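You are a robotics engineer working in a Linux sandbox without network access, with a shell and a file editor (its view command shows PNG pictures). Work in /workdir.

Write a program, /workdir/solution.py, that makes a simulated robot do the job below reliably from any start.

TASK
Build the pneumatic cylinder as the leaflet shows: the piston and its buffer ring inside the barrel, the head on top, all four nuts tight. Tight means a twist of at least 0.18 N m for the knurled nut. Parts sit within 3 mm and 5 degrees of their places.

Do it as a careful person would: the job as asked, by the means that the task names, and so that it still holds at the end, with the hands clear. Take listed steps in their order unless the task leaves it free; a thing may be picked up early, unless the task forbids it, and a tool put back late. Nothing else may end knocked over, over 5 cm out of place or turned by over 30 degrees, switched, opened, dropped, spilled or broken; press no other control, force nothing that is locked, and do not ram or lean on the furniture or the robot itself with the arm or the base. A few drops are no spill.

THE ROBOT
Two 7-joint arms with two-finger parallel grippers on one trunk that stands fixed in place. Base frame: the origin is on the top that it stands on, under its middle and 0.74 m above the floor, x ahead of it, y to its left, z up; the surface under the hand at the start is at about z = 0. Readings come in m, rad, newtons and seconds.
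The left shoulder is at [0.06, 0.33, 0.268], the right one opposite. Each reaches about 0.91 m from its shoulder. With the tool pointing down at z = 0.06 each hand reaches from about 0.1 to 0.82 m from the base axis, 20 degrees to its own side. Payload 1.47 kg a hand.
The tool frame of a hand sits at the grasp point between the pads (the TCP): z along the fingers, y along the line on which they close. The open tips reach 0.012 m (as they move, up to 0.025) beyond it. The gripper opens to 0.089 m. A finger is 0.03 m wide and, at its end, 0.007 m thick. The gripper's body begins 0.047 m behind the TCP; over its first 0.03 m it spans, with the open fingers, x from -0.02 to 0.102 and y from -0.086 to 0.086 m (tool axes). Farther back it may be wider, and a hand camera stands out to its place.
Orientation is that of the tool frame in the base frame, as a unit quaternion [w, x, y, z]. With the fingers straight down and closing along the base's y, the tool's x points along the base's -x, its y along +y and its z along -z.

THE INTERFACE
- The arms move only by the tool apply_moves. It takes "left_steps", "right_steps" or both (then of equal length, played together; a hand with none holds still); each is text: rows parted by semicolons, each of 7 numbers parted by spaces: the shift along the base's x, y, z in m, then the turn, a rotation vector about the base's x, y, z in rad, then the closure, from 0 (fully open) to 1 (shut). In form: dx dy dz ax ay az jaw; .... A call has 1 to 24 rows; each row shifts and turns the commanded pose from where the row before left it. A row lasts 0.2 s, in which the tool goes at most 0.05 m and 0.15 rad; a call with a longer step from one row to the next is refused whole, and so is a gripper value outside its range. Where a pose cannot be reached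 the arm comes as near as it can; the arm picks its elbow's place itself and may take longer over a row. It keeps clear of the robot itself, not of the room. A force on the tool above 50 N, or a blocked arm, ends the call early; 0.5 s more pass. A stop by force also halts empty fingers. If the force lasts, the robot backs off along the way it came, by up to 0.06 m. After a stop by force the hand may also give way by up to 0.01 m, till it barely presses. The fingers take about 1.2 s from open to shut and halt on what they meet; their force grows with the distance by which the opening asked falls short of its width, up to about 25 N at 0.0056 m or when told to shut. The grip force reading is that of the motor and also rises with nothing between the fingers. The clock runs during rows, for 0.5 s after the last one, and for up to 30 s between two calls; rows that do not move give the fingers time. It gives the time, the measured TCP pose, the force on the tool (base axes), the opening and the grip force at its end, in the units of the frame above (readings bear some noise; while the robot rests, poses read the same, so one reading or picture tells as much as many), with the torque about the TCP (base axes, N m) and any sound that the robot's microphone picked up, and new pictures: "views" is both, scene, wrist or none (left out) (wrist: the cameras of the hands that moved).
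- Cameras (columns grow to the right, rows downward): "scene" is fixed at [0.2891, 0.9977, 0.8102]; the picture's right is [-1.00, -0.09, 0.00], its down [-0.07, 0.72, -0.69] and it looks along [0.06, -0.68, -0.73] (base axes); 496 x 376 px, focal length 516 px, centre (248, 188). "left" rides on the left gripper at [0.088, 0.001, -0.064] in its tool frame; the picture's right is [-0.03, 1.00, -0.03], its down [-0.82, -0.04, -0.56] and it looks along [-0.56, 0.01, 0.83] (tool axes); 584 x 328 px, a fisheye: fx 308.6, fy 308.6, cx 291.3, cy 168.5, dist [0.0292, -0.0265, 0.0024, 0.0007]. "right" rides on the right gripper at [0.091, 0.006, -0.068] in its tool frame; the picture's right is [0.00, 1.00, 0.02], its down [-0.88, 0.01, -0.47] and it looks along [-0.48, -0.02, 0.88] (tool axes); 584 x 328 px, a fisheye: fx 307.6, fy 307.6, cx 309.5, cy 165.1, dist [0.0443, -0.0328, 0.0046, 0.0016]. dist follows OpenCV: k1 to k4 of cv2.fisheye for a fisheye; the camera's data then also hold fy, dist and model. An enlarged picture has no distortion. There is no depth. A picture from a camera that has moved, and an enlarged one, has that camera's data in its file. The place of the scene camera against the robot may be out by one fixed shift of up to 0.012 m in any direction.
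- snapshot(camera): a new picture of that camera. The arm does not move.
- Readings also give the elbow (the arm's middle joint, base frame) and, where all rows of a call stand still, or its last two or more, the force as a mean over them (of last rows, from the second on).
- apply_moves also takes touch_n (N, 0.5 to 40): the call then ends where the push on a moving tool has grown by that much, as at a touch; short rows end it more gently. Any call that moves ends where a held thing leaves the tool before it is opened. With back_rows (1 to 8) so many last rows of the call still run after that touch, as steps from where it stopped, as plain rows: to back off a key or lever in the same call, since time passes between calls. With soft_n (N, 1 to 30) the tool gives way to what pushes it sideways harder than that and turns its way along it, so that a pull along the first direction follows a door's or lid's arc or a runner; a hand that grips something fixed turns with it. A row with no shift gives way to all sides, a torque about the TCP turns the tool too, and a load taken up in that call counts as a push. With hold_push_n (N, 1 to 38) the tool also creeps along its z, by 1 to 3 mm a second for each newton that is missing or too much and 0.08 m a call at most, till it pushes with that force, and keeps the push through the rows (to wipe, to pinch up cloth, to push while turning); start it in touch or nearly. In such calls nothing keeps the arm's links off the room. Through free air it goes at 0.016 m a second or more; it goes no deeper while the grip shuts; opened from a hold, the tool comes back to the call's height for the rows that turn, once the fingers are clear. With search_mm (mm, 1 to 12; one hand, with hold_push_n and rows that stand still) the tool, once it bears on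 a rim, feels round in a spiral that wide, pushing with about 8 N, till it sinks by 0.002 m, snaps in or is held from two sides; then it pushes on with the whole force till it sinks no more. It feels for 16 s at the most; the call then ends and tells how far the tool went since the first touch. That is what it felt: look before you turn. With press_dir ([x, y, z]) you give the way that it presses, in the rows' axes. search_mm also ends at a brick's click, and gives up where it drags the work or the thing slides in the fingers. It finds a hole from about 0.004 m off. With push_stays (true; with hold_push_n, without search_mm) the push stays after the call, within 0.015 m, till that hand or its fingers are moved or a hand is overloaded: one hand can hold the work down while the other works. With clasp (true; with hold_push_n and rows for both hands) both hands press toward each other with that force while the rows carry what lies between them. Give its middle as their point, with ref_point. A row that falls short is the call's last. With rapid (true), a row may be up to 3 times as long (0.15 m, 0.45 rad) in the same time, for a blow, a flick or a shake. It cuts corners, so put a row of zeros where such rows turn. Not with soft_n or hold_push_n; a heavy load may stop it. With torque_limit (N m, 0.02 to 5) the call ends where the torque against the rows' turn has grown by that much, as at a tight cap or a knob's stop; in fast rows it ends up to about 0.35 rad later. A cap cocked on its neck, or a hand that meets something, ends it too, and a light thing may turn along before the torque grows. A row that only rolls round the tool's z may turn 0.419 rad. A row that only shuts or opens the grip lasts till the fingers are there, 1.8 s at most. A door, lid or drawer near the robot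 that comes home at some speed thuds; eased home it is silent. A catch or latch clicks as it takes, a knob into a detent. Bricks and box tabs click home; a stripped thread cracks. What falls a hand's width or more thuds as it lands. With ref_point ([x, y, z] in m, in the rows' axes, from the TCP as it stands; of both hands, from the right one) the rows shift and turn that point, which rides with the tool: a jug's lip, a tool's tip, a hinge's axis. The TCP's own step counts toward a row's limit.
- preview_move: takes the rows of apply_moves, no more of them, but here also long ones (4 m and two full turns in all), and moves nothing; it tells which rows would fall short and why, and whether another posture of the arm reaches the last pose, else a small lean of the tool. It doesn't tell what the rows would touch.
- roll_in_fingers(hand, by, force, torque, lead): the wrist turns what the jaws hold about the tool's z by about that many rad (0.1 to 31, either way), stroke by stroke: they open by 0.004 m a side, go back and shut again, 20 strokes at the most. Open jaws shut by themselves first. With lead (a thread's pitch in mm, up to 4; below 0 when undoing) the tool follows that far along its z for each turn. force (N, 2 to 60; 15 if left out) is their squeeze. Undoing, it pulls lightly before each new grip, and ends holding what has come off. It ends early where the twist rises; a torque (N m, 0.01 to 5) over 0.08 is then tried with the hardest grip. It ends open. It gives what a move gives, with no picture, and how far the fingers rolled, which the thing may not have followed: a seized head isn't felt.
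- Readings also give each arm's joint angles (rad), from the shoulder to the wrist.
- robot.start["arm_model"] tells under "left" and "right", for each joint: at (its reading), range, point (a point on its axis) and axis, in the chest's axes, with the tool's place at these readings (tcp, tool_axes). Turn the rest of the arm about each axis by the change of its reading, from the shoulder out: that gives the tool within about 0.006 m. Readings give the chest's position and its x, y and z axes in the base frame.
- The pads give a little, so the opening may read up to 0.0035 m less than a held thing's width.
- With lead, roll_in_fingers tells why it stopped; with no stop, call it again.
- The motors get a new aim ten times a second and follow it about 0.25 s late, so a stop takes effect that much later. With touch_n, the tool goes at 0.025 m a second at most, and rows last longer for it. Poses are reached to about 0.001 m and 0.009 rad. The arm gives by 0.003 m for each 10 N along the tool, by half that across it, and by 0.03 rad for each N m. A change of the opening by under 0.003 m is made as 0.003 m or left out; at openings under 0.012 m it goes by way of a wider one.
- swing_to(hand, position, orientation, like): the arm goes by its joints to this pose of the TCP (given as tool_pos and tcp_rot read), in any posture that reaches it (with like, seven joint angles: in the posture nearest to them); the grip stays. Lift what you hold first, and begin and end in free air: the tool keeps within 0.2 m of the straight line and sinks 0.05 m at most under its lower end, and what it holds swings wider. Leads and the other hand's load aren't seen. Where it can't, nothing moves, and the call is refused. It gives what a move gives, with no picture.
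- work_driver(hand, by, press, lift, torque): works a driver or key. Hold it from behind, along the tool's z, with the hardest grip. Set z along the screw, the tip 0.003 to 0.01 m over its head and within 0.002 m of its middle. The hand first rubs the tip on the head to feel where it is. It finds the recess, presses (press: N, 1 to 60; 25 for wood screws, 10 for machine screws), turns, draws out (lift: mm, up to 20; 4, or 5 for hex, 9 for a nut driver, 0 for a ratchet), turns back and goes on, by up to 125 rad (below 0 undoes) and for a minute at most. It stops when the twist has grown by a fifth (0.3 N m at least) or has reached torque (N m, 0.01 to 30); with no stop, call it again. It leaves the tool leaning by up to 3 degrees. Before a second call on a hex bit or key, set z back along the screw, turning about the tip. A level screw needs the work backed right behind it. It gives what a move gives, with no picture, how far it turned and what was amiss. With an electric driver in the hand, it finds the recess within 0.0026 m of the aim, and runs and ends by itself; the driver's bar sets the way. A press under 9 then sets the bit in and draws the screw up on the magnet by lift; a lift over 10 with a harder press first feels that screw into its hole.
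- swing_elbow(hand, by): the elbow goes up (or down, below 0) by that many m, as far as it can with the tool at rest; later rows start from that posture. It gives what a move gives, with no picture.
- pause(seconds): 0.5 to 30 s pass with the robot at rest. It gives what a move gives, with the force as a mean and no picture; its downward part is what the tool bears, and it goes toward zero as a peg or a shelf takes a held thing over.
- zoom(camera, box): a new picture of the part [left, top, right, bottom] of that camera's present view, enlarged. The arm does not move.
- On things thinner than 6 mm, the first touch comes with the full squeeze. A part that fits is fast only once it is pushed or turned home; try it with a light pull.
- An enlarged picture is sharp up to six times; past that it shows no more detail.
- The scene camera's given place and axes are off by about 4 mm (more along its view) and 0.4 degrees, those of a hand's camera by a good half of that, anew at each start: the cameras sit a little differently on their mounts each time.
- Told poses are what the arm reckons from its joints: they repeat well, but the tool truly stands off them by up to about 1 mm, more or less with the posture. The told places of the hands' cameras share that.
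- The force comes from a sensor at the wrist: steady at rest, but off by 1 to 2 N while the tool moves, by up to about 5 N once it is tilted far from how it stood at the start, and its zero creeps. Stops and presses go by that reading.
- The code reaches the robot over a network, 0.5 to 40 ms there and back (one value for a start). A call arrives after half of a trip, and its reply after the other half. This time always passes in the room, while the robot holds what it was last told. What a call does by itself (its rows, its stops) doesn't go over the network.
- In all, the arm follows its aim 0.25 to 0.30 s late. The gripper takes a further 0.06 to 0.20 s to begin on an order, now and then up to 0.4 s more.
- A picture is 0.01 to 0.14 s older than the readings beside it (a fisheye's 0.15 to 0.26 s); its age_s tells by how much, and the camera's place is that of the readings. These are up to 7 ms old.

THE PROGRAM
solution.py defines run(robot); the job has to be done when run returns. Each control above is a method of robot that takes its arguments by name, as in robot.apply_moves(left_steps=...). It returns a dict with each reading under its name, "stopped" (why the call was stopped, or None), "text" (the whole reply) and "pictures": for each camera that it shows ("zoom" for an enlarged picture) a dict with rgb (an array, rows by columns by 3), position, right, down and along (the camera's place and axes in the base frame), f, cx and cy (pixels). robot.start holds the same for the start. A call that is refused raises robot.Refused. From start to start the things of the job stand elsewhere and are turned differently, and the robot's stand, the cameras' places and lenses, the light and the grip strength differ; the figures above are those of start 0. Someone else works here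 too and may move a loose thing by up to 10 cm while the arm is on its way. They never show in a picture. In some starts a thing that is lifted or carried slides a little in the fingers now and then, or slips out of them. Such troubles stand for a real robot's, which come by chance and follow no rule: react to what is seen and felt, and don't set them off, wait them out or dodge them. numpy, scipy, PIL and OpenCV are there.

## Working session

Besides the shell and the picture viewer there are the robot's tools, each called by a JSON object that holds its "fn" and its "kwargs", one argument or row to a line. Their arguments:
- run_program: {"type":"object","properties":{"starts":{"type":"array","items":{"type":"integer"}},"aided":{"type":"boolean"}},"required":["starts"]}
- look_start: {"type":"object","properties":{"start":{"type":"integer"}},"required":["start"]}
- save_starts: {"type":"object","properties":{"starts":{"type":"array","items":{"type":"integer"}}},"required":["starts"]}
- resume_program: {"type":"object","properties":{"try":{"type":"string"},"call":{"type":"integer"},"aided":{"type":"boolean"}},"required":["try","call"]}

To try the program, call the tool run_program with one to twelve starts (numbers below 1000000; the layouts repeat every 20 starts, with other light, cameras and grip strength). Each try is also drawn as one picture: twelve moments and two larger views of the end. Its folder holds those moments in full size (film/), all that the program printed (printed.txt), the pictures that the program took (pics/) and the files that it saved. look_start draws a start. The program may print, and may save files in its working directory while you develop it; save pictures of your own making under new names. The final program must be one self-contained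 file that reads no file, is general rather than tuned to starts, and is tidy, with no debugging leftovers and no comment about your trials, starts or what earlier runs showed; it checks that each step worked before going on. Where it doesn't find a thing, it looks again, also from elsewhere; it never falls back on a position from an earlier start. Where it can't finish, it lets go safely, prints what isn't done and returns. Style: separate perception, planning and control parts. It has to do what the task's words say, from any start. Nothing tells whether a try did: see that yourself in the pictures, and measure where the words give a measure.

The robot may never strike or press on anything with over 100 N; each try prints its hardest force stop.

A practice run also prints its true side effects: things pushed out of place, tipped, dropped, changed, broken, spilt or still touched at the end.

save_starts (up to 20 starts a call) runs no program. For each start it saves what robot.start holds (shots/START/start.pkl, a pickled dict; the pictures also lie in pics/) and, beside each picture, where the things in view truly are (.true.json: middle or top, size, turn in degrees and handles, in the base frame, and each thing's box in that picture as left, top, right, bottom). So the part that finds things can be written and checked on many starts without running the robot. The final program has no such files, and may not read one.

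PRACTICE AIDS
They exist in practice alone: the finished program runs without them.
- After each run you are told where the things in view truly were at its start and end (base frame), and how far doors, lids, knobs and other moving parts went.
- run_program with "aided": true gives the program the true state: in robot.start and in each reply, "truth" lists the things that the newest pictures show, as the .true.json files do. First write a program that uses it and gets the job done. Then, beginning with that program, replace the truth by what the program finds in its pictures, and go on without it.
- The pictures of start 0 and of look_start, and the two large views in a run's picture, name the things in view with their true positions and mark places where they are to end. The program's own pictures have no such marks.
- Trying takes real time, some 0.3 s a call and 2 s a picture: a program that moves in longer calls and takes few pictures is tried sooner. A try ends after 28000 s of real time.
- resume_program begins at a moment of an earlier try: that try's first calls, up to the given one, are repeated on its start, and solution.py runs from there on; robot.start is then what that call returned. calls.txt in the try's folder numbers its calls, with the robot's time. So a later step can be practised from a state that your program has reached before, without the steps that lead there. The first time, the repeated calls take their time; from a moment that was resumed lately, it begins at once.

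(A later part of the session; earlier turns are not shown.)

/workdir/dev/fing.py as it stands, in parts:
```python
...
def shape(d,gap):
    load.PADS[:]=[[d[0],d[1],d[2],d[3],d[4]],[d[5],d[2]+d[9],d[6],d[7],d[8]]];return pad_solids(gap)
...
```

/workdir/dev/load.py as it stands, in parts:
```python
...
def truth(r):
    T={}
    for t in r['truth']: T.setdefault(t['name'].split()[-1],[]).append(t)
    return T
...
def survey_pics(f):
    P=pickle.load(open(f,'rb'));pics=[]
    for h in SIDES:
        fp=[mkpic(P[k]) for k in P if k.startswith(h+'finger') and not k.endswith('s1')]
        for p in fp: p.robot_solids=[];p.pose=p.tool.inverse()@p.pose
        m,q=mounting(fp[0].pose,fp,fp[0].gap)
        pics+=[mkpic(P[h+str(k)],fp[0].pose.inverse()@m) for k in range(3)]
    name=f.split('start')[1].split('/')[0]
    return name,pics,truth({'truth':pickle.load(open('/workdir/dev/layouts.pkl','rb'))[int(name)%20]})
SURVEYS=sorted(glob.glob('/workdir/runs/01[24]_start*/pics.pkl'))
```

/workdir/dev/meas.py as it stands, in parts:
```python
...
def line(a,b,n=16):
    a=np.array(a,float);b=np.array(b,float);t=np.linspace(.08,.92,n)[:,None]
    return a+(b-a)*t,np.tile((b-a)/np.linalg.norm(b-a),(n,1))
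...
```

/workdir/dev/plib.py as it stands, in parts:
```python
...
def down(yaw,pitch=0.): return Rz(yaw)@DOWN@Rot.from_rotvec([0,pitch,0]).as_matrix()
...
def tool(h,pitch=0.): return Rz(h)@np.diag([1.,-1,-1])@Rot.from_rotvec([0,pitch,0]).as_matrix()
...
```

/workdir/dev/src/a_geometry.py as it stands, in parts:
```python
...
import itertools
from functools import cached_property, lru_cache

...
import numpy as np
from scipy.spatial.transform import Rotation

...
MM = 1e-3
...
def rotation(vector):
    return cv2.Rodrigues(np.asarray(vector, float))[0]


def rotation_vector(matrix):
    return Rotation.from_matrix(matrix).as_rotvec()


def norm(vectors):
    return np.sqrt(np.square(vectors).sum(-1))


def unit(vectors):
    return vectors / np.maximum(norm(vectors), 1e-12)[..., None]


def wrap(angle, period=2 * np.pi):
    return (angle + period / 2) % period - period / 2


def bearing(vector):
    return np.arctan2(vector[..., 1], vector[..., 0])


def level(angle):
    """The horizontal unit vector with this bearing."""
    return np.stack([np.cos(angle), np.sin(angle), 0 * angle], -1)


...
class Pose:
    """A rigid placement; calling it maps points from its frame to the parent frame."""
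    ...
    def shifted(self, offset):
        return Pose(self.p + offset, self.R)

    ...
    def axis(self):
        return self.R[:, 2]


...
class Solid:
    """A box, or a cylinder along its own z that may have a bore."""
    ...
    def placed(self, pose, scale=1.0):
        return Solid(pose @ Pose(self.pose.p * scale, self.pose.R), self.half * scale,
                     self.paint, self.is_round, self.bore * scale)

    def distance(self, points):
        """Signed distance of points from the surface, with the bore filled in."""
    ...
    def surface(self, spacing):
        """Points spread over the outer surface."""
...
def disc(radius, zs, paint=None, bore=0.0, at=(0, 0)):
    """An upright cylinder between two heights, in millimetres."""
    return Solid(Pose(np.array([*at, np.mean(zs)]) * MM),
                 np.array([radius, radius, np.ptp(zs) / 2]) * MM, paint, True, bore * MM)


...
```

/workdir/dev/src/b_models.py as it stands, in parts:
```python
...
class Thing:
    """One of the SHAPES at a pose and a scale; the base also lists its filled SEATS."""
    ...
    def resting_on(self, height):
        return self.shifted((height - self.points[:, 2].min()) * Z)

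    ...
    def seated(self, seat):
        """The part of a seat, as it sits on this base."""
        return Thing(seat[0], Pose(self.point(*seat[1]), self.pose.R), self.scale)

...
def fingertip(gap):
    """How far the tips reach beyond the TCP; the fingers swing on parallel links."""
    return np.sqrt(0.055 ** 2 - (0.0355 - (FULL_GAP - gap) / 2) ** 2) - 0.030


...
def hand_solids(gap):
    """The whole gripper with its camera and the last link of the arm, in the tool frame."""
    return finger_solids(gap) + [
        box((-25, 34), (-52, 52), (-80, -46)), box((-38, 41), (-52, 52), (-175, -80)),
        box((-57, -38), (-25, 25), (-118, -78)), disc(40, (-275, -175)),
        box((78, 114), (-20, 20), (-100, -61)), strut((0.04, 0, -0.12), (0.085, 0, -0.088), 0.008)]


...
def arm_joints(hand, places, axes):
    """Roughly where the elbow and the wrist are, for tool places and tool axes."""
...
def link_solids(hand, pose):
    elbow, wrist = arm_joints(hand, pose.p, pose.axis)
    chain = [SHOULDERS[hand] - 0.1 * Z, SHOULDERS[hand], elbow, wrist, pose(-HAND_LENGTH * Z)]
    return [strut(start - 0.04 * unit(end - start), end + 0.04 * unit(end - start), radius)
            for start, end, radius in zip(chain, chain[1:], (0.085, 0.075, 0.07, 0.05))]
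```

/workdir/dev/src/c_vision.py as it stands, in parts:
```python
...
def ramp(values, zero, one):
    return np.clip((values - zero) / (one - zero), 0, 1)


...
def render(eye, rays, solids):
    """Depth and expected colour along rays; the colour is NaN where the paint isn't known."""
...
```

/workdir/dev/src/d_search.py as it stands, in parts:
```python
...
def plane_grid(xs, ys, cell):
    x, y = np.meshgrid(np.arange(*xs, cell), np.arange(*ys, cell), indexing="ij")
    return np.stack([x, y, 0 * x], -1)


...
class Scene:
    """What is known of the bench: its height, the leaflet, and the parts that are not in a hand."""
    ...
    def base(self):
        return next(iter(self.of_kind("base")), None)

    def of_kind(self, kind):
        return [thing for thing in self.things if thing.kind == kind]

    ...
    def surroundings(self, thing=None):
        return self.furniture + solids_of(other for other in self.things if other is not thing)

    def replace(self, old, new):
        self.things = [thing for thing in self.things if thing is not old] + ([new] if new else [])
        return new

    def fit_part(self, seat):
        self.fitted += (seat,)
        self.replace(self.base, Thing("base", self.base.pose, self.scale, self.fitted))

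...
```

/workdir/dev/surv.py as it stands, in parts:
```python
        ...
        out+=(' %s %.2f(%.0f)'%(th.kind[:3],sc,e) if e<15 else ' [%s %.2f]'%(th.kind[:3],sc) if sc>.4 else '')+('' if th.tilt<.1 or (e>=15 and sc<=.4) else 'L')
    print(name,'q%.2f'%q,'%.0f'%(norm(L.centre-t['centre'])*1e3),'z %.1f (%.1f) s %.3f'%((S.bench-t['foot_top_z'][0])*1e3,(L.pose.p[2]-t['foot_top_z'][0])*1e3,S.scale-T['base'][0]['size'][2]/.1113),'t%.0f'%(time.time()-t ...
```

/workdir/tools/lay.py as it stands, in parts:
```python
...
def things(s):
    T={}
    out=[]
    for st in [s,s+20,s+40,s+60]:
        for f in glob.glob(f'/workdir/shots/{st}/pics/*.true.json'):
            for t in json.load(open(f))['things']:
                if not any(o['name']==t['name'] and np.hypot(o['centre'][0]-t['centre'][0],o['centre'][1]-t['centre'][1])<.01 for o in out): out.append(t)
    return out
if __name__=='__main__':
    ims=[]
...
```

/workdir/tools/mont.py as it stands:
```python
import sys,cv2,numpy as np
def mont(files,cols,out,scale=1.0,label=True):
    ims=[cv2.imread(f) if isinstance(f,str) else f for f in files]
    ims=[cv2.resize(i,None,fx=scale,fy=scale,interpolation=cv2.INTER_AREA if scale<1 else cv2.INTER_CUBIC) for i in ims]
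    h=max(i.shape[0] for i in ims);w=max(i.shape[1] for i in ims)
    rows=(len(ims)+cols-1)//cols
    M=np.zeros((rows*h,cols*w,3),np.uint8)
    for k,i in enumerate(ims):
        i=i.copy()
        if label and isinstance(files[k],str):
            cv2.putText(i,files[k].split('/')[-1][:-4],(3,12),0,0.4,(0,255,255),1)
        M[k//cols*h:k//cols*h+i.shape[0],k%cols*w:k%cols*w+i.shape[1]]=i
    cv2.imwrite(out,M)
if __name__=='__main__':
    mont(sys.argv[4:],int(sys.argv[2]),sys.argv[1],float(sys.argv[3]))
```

```bash
cd /workdir && df -h . | tail -1 && du -sh runs shots && cat > dev/src/e_planning.py <<'E'
# ======================================================================================
# Planning
# ======================================================================================

# How a part is taken: its width there, the grip's distance from its axis, the grip's height
# and how far the tips reach past it (mm), and the steps of the grip round the axis (degrees).
GRIPS = {"base": (60, 27, 96, 14, 90), "barrel": (48, 0, 58, 12, 15), "piston": (12, 0, 90, 14, 15),
         "ring": (30, 0, 9, 4.5, 15), "head": (28, 0, 25, 6, 15), "nut": (25.8, 0, 20, 7, 15)}
FALLEN_GRIPS = {**GRIPS, "piston": (12, 0, 48, 8, 90), "head": (72, 0, 11, 7, 90)}
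CYLINDER_GRIP = (72, 0, 98, 12, 90)
PITCHES = (0, -0.3, 0.3, -0.6, 0.6, 0.97, 1.13)
MARGINS = np.array([0.02, 0.012, 0.007, 0.003])
CRAMP = np.array([0, 0.25, 0.7, 1.6])
HOPELESS = 20

Grasp = namedtuple("Grasp", "pose width opening point cost")


def tool_axes(heading, pitch=0.0):
    """A hand that points down, with its camera towards the heading and its tips pitched that way."""
    return rotation(heading * Z) @ np.diag([1.0, -1, -1]) @ rotation(pitch * Y)


def heading_of(pose):
    return bearing(pose.R[:, 1]) + np.pi / 2


def pitch_of(pose):
    return np.arctan2(pose.R[2, 0], -pose.R[2, 2])


def arm_bearing(hand, pose):
    return bearing(pose(-HAND_LENGTH * Z) - SHOULDERS[hand])


def twist_of(hand, pose, near=0.0):
    """How far the wrist is wound up from the middle of its range."""
    return near + wrap(heading_of(pose) - arm_bearing(hand, pose) - near)


def excess(value, easy, hard):
    """A cost that starts at the easy value, is 1 at the hard one and rises steeply beyond."""
    return np.maximum((value - easy) / (hard - easy), 0) ** 3


def reach_strain(hand, places, axes=-Z):
    stretch = norm(arm_joints(hand, places, axes)[1] - SHOULDERS[hand])
    fold = norm((places - HAND_LENGTH * axes - SHOULDERS[hand])[..., :2])
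    return excess(stretch, 0.52, 0.62) + excess(stretch, 0.63, 0.64) + excess(fold, 0.27, 0.2)


def strain(hand, pose):
    return reach_strain(hand, pose.p, pose.axis) + excess(abs(twist_of(hand, pose)), 1.7, 2.55)


def step_between(start, end):
    return np.concatenate([end.p - start.p, rotation_vector(end.R @ start.R.T)])


def parking_pose(hand):
    return Pose((0.26, 0.52 * SIDES[hand], 0.42), tool_axes(0, 0.45))


def hand_points(gap):
    return np.concatenate([solid.surface(0.01) for solid in hand_solids(gap)])


def righting(thing, tool):
    """The pitch that stands a held thing up, or lays it on its side if it is upside down."""
    angle = np.arctan2(np.cross(thing.pose.axis, Z) @ tool.R[:, 1], thing.pose.axis[2])
    if abs(angle) > 2.9:
        angle = wrap(angle - np.pi) - np.copysign(np.pi, pitch_of(tool))
    return pitch_of(tool) + angle - np.copysign(np.pi / 2, angle) * (abs(angle) > 2)


def grasps(thing, bench):
    """The ways to take a resting thing; with each, the fingers close along a level line."""
    grip = CYLINDER_GRIP if SEATS[3] in thing.fitted else (
        FALLEN_GRIPS if thing.tilt > 0.3 else GRIPS)[thing.kind]
    width, offset, height, bite = np.array(grip[:4]) * MM * thing.scale
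    for spin, pitch in itertools.product(np.radians(np.arange(0, 360, grip[4])), PITCHES):
        closing = thing.pose.R @ level(spin + np.pi / 2)
        place = thing.pose(offset * level(spin) + height * Z)
        depth = min(bite, place[2] - bench - (0.0045 if pitch else 0.003))
        point = np.array([-0.008 * np.sign(pitch), 0, fingertip(width) - depth])
        for side in (1, -1) if offset else (1,):
            axes = tool_axes(bearing(closing) + side * np.pi / 2, pitch)
            pose = Pose(place - axes @ point, axes)
            if abs(closing[2]) < 0.1 and min(PITCHES) - 0.05 < righting(thing, pose) < 1.2:
                for slack, cost in ((0.018, 0), (0.009, 0.3)):
                    yield Grasp(pose, width, min(width + slack, FULL_GAP), point,
                                cost + 2 * abs(pitch) + 2 * bool(pitch) + 0.1 * (side < 0))


def seating_poses(load, seated):
    """The poses of the hand that put its load where the seated part is."""
    inverse = load.pose.inverse()
    if load.kind != "head":
        inverse = Pose(R=rotation(-heading_of(inverse) * Z)) @ inverse
    return [seated.pose @ Pose(R=rotation(k * np.pi / 2 * Z)) @ inverse for k in range(4)]


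def resting_poses(load, tool, place):
    """The poses of the hand that stand its load on a place; the base stands square to the robot."""
    held = load.at(tool @ load.pose)
    first = heading_of(tool) - bearing(held.pose.R[:, 0])
    for heading in first + np.radians(np.arange(0, 360, 90 if load.kind == "base" else 20)):
        pose = Pose(R=tool_axes(heading, righting(held, tool)))
        yield pose.shifted(place - (*pose(load.centre)[:2], pose(load.points)[:, 2].min()))


def steadying_pose(base, face):
    """The hand on the two tie rods of one face, low and leaning out, so that the nuts stay free."""
    outward = base.pose.R @ level(face * np.pi / 2)
    axes = tool_axes(bearing(outward), -0.75)
    place = base.point(z=48) + 0.027 * base.scale * outward
    return Pose(place - (fingertip(0.06 * base.scale) - 0.01) * axes[:, 2], axes)


def place_costs(places, thing, scene):
    """How awkward places on the bench are for work on the thing with either hand."""
    def room(solids, height):
        return np.min([solid.distance(places + height * Z) for solid in solids], 0)

    footprint = 0.065 * thing.scale if thing.kind == "base" else thing.radius
    return (sum(reach_strain(hand, places + 0.2 * Z) for hand in SIDES)
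            + excess(room(scene.surroundings(thing) + TRUNK, 0.01) - footprint, 0.07, 0.035)
            + excess(room(scene.furniture + TRUNK, 0.22), 0.2, 0.14)
            + 3 * norm(places[..., :2] - (0.28, 0)))


def free_places(thing, scene):
    """Places to put a thing down, best first, with their costs."""
    places = plane_grid((0.1, 0.5), (-0.3, 0.301), 0.01).reshape(-1, 3) + scene.bench * Z
    costs = place_costs(places, thing, scene)
    order = np.argsort(costs)
    return places[order], costs[order]


class Planner:
    """Rates poses and finds routes for one hand, on a map of how high the obstacles stand."""

    CELL = 0.0025
    GRID = plane_grid((-0.2, 0.9), (-0.85, 0.85), CELL)
    JOINT = 0.055 * unit(disc(50, (-50, 0)).surface(0.03))

    def __init__(self, hand, obstacles, bench):
        self.hand = hand
        sight = self.GRID.reshape(-1, 3) - 1000 * Z
        depth, _ = render(1000 * Z, unit(sight),
                          [Solid(solid.pose, solid.half, None, solid.is_round) for solid in obstacles])
        tops = np.maximum(norm(sight) - depth, -1).reshape(self.GRID.shape[:2]).astype(np.float32)
        discs = [cv2.getStructuringElement(cv2.MORPH_ELLIPSE, (2 * round(margin / self.CELL) + 1,) * 2)
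                 for margin in MARGINS]
        self.heights = np.maximum(np.stack([cv2.dilate(tops, shape) for shape in discs], -1) + MARGINS,
                                  bench)

    def lifts(self, pose, hull):
        """How far the hand would have to rise from a pose to keep each of the MARGINS."""
        elbow, wrist = arm_joints(self.hand, pose.p, pose.axis)
        points = np.concatenate([pose(hull), *(np.linspace(wrist, elbow, 8)[:5, None] + self.JOINT)])
        cells = np.round((points - self.GRID[0, 0])[:, :2] / self.CELL).astype(int)
        i, j = np.clip(cells, 0, np.array(self.GRID.shape[:2]) - 1).T
        return (self.heights[i, j] - points[:, 2:]).max(0)

    def cramp(self, pose, hull):
        return np.where(self.lifts(pose, hull) <= MM, CRAMP, np.inf).min()

    def cost(self, pose, hull):
        cost = strain(self.hand, pose)
        return cost + self.cramp(pose, hull) if cost < HOPELESS else np.inf

    def routes(self, start, twist, goal, hull, lowest):
        """Lists of poses that lead up, across and down to the goal, best first."""
        ends = np.array([[*pose.p[:2], lowest, arm_bearing(self.hand, pose)
                          + twist_of(self.hand, pose, near), pitch_of(pose)]
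                         for pose, near in ((start, twist), (goal, 0))])
        change = ends[1] - ends[0]
        legs = int(min(max(norm(change[:2]) / 0.03, norm(change[3:]) / 0.27) + 1, 18))
        share = np.linspace(0, 1, 3 * legs + 1)
        options = []
        for bow, turning in itertools.product((0, -0.15, 0.15, -0.3, 0.3, -0.5, 0.5),
                                              ((0, 1), (0, 0.4), (0.3, 0.7), (0.6, 1))):
            places = (ends[0, :3] + np.outer(share, change[:3])
                      + np.outer(bow * np.sin(np.pi * share), np.cross(Z, change[:3])))
            angles = ends[0, 3:] + np.outer(ramp(share, *turning), change[3:])
            track = [Pose(place, tool_axes(*angle)) for place, angle in zip(places, angles)]
            cost, route = self.raised(track, start, goal, hull)
            options.append((cost + 0.1 * (turning != (0, 1)), route))
        return [route for cost, route in sorted(options, key=lambda entry: entry[0]) if cost < HOPELESS]

    def raised(self, track, start, goal, hull):
        """A level track made into a route over the obstacles, with its cost.

        Only near its ends may the route pass things more closely than by the widest margin.
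        """
        lifts = np.array([self.lifts(pose, hull) for pose in track]) + MARGINS[0] - MARGINS
        midway = [min(norm((pose.p - end.p)[:2]) for end in (start, goal)) > 0.07 for pose in track]
        options = []
        for needed in lifts.T:
            needed = maximum_filter1d(np.where(midway, lifts[:, 0], needed).clip(0), 7)
            rise = np.minimum(np.maximum.accumulate(needed), np.maximum.accumulate(needed[::-1])[::-1])
            route = [pose.shifted(lift * Z) for pose, lift in zip(track[::3], rise[::3])] + [goal]
            cramp = np.where(lifts <= rise[:, None], CRAMP, np.inf).min(1)
            length = norm(np.diff([pose.p for pose in [start] + route], axis=0)).sum()
            effort = np.mean([strain(self.hand, pose) for pose in route[1:]])
            options.append((length + effort + cramp.mean() + 0.3 * cramp.max(), route))
        return min(options, key=lambda entry: entry[0])

    def free_turn(self, place, hull, step):
        """The pose at a place from which the hand can turn farthest clockwise, and by how many steps."""
        facing = bearing(place - SHOULDERS[self.hand])
        best, run = (None, 0), -1
        for twist in (np.arange(12) - 5.5) * step:
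            pose = Pose(place, tool_axes(facing + twist))
            run = run + 1 if self.cramp(pose, hull) <= CRAMP[1] else -1
            if run > best[1]:
                best = pose, run
        return best


E
sed -i 's/^from functools import cached_property, lru_cache/from collections import namedtuple\nfrom functools import cached_property, lru_cache/; s/^from scipy.spatial.transform import Rotation/from scipy.ndimage import maximum_filter1d\nfrom scipy.spatial.transform import Rotation/' dev/src/a_geometry.py
cat > dev/plan.py <<'E'
from load import *
LAY=pickle.load(open('/workdir/dev/layouts.pkl','rb'))
def true_scene(n):
    T=truth({'truth':LAY[n]});S=Scene();S.bench=T['base'][0]['foot_top_z'][0];S.scale=T['base'][0]['size'][2]/.1113
    for k,ts in T.items():
        for t in ts:
            R=rotation(np.radians(t['yaw'])*Z)
            if k=='leaflet':
                L=Thing(k,Pose(R=R),t['size'][0]/.42);S.leaflet=L.shifted(np.array(t['centre'])-L.centre).resting_on(S.bench)
            else: S.things.append(Thing(k,Pose(np.array([*t['centre'][:2],S.bench])+(R@Y*.0092*S.scale if k=='base' else 0),R),S.scale))
    return S
def other(h): return 'left' if h=='right' else 'right'
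def planner(S,h,without=None,op=None):
    o=other(h);op=op or parking_pose(o)
    return Planner(h,S.surroundings(without)+TRUNK+link_solids(o,op)+[s.placed(op) for s in hand_solids(.07)]+[disc(115,(190,345),at=SHOULDERS[o][:2]/MM),disc(62,(190,330),at=SHOULDERS[h][:2]/MM)],S.bench)
if __name__=='__main__':
  for n in map(int,sys.argv[1:]) if sys.argv[1:] else range(20):
    S=true_scene(n);t0=time.time();out=''
    def best(th):
        o=[]
        for h in SIDES:
            P=planner(S,h,th);H={}
            for g in grasps(th,S.bench):
                if g.opening not in H: H[g.opening]=hand_points(g.opening)
                o.append((P.cost(g.pose,H[g.opening])+g.cost,h,g))
        c,h,g=min(o,key=lambda e:e[0]);return ' %s:%s%.1f%s'%(th.kind[:3],h[0],c,'p%.1f'%pitch_of(g.pose) if abs(pitch_of(g.pose))>.01 else '')
    B=S.base;pl,co=free_places(B,S);out+='%d here %.1f best %.1f %s'%(n,place_costs(B.pose.p,B,S),co[0],pl[0][:2])+best(B)
    B=S.replace(B,B.at(Pose(pl[0])))
    for seat in SEATS:
        th=S.of_kind(seat[0])[0];out+=best(th);S.replace(th,None);S.fit_part(seat)
    for again in (0,1):
        B=S.base
        if again: pl,co=free_places(B,S);B=S.replace(B,B.at(Pose(pl[0])));out+=' %s'%pl[0][:2]
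        out+=' hold'
        for h,f in (('left',1),('right',3)):
            hp=steadying_pose(B,f);out+=' %.1f'%planner(S,h,B).cost(hp,hand_points(.075))
            P=planner(S,other(h),B,hp)
            out+='(%s)'%','.join(str(P.free_turn(B.point(x,-27*SIDES[h],121.2)+.0246*Z,hand_points(.032),.415)[1]) for x in(27,-27))
    print(out,'t%.0f'%(time.time()-t0),flush=True)
E
cd dev && export OMP_NUM_THREADS=1 OPENBLAS_NUM_THREADS=1 && (python plan.py 0 1 2 3 4 5 6 7 8 9 > /tmp/a.txt 2>&1 & python plan.py 10 11 12 13 14 15 16 17 18 19 > /tmp/b.txt 2>&1; wait; cat /tmp/a.txt /tmp/b.txt)
```

```text
/dev/vda        252G  2.1G   80G   3% /
552M	runs
96M	shots
0 here 12580.4 best 0.6 [ 0.24 -0.12] bas:l0.0 bar:l0.0 pis:l0.0 rin:l0.0 hea:l0.0 nut:l0.3 nut:l2.6p-0.3 nut:r0.0 nut:l0.7 hold 0.9(11,11) inf(11,11) [0.23 0.07] hold inf(11,11) 0.6(11,11) t5
1 here 0.6 best 0.5 [0.2  0.08] bas:r0.0 bar:l0.0 pis:l0.0 rin:l0.0 hea:l0.0 nut:l3.3p-0.3 nut:r0.0 nut:l0.0 nut:l0.0 hold inf(11,11) 1.0(11,11) [0.24 0.03] hold inf(11,11) 0.4(11,11) t5
2 here 10.3 best 0.8 [0.43 0.15] bas:r0.4 bar:l0.0 pis:l0.0 rin:l0.0 hea:l0.0 nut:l0.0 nut:l0.0 nut:r2.3 nut:l0.0 hold 0.0(11,11) inf(11,11) [0.26 0.01] hold 0.3(11,11) 0.2(11,11) t4
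3 here 1068.5 best 0.2 [0.22 0.  ] bas:l0.0 bar:l0.0 pis:l0.0 rin:l0.0 hea:l0.0 nut:r0.2 nut:r0.2 nut:l0.0 nut:l0.0 hold inf(11,11) inf(11,11) [0.25 0.04] hold inf(11,11) 0.4(11,11) t5
4 here 14.6 best 0.2 [0.23 0.01] bas:l0.7 bar:r0.0 pis:l1.9 rin:l0.0 hea:l0.0 nut:l0.0 nut:l0.9 nut:l0.0 nut:r0.0 hold 2.5(11,11) 0.9(11,11) [0.28 0.  ] hold 0.1(11,11) 0.1(11,11) t4
5 here 2.0 best 1.0 [ 0.17 -0.13] bas:r0.2 bar:l0.0 pis:l0.0 rin:l0.0 hea:l0.0 nut:l0.0 nut:l0.1 nut:l0.4 nut:l0.0 hold 2.5(11,11) inf(11,6) [0.28 0.  ] hold 0.1(11,11) 0.1(11,11) t4
6 here 8.6 best 1.0 [0.26 0.21] bas:r0.2 bar:l0.0 pis:l0.0 rin:l0.0 hea:l0.0 nut:r5.4p1.0 nut:l0.2 nut:r0.0 nut:l3.9p-0.6 hold inf(11,6) 1.2(11,11) [0.24 0.05] hold inf(11,11) 1.2(11,11) t5
7 here 3.7 best 0.3 [0.27 0.11] bas:r0.0 bar:r0.2 pis:l0.0 rin:r3.2p-0.6 hea:l0.0 nut:r0.7 nut:l0.7 nut:r0.0 nut:r0.0 hold inf(11,11) 0.6(11,11) [ 0.27 -0.01] hold 0.2(11,11) 0.2(11,11) t5
8 here 5.7 best 0.3 [ 0.34 -0.07] bas:l0.1 bar:l0.0 pis:l0.2 rin:l0.0 hea:l0.0 nut:l1.8 nut:r3.2p-0.6 nut:l0.1 nut:r0.0 hold 0.2(11,11) 0.0(11,11) [0.28 0.  ] hold 0.1(11,11) 0.1(11,11) t4
9 here 5.7 best 0.5 [0.2  0.12] bas:l0.0 bar:r1.7 pis:l0.0 rin:l0.0 hea:r0.2 nut:l0.2 nut:l0.0 nut:l0.0 nut:l0.0 hold inf(11,11) 1.3(11,11) [0.28 0.  ] hold 0.1(11,11) 0.1(11,11) t5
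10 here 2.2 best 0.8 [ 0.21 -0.15] bas:l0.0 bar:l0.0 pis:l0.0 rin:l0.0 hea:l0.0 nut:l0.0 nut:l3.5p-0.6 nut:l0.0 nut:r0.0 hold 1.4(11,11) inf(11,6) [0.25 0.05] hold inf(11,11) 0.4(11,11) t5
11 here 7.4 best 0.2 [ 0.3  -0.05] bas:l0.0 bar:l0.0 pis:l2.6p-0.3 rin:l0.0 hea:l2.6p-0.3 nut:l3.2p-0.6 nut:l0.0 nut:l0.0 nut:r0.0 hold 0.2(11,11) 0.0(11,11) [0.28 0.  ] hold 0.1(11,11) 0.1(11,11) t4
12 here 1.8 best 1.0 [0.38 0.21] bas:l0.0 bar:l0.0 pis:r0.0 rin:l0.0 hea:l0.0 nut:l0.3 nut:r0.3 nut:l0.1 nut:l0.0 hold 0.0(11,11) 2.1(11,11) [0.23 0.07] hold inf(11,11) 1.3(11,11) t5
13 here 5.0 best 0.6 [ 0.25 -0.17] bas:l0.0 bar:r0.0 pis:r0.0 rin:l0.0 hea:l0.0 nut:l0.8 nut:r0.0 nut:r0.0 nut:r0.0 hold 1.1(11,11) inf(11,11) [0.27 0.  ] hold 0.2(11,11) 0.2(11,11) t4
14 here 5.4 best 0.3 [0.31 0.06] bas:l0.0 bar:l1.6 pis:r0.0 rin:l0.0 hea:l0.0 nut:l0.0 nut:l0.0 nut:l0.0 nut:r0.7 hold 0.0(11,11) inf(11,11) [0.26 0.03] hold 2.0(11,11) 0.3(11,11) t5
15 here 6009.0 best 1.5 [ 0.21 -0.05] bas:l0.0 bar:l0.0 pis:l1.6 rin:l0.0 hea:l0.0 nut:r0.0 nut:l0.0 nut:l0.0 nut:r0.0 hold 0.8(11,11) inf(11,11) [0.25 0.03] hold 2.2(11,11) 0.3(11,11) t4
16 here 6.9 best 0.7 [ 0.31 -0.2 ] bas:r0.0 bar:l0.0 pis:l0.0 rin:l0.0 hea:l0.0 nut:l0.0 nut:r0.2 nut:l0.6 nut:l0.0 hold 0.8(5,6) 0.0(5,5) [0.28 0.  ] hold 0.1(6,10) 0.1(6,10) t4
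17 here 1.9 best 0.6 [0.26 0.18] bas:r0.1 bar:l0.0 pis:l0.0 rin:l0.0 hea:l2.6p-0.3 nut:l0.0 nut:r3.2p-0.6 nut:r3.2p-0.6 nut:l0.0 hold inf(11,11) 1.0(11,11) [0.27 0.  ] hold 0.2(11,11) 0.2(11,11) t5
18 here 5.1 best 0.4 [ 0.21 -0.1 ] bas:r0.0 bar:l0.0 pis:l3.2p-0.3 rin:l2.6p-0.3 hea:l0.0 nut:l0.0 nut:l3.2p-0.6 nut:l0.0 nut:r0.0 hold 1.0(11,11) inf(11,11) [0.22 0.09] hold inf(11,11) 0.9(11,11) t5
19 here 2.7 best 1.2 [ 0.16 -0.13] bas:l0.1 bar:l0.0 pis:r0.0 rin:l0.0 hea:l0.0 nut:l0.0 nut:l0.2 nut:l0.0 nut:l0.0 hold 3.6(11,11) inf(11,5) [0.25 0.05] hold inf(11,11) 0.4(11,11) t5
```

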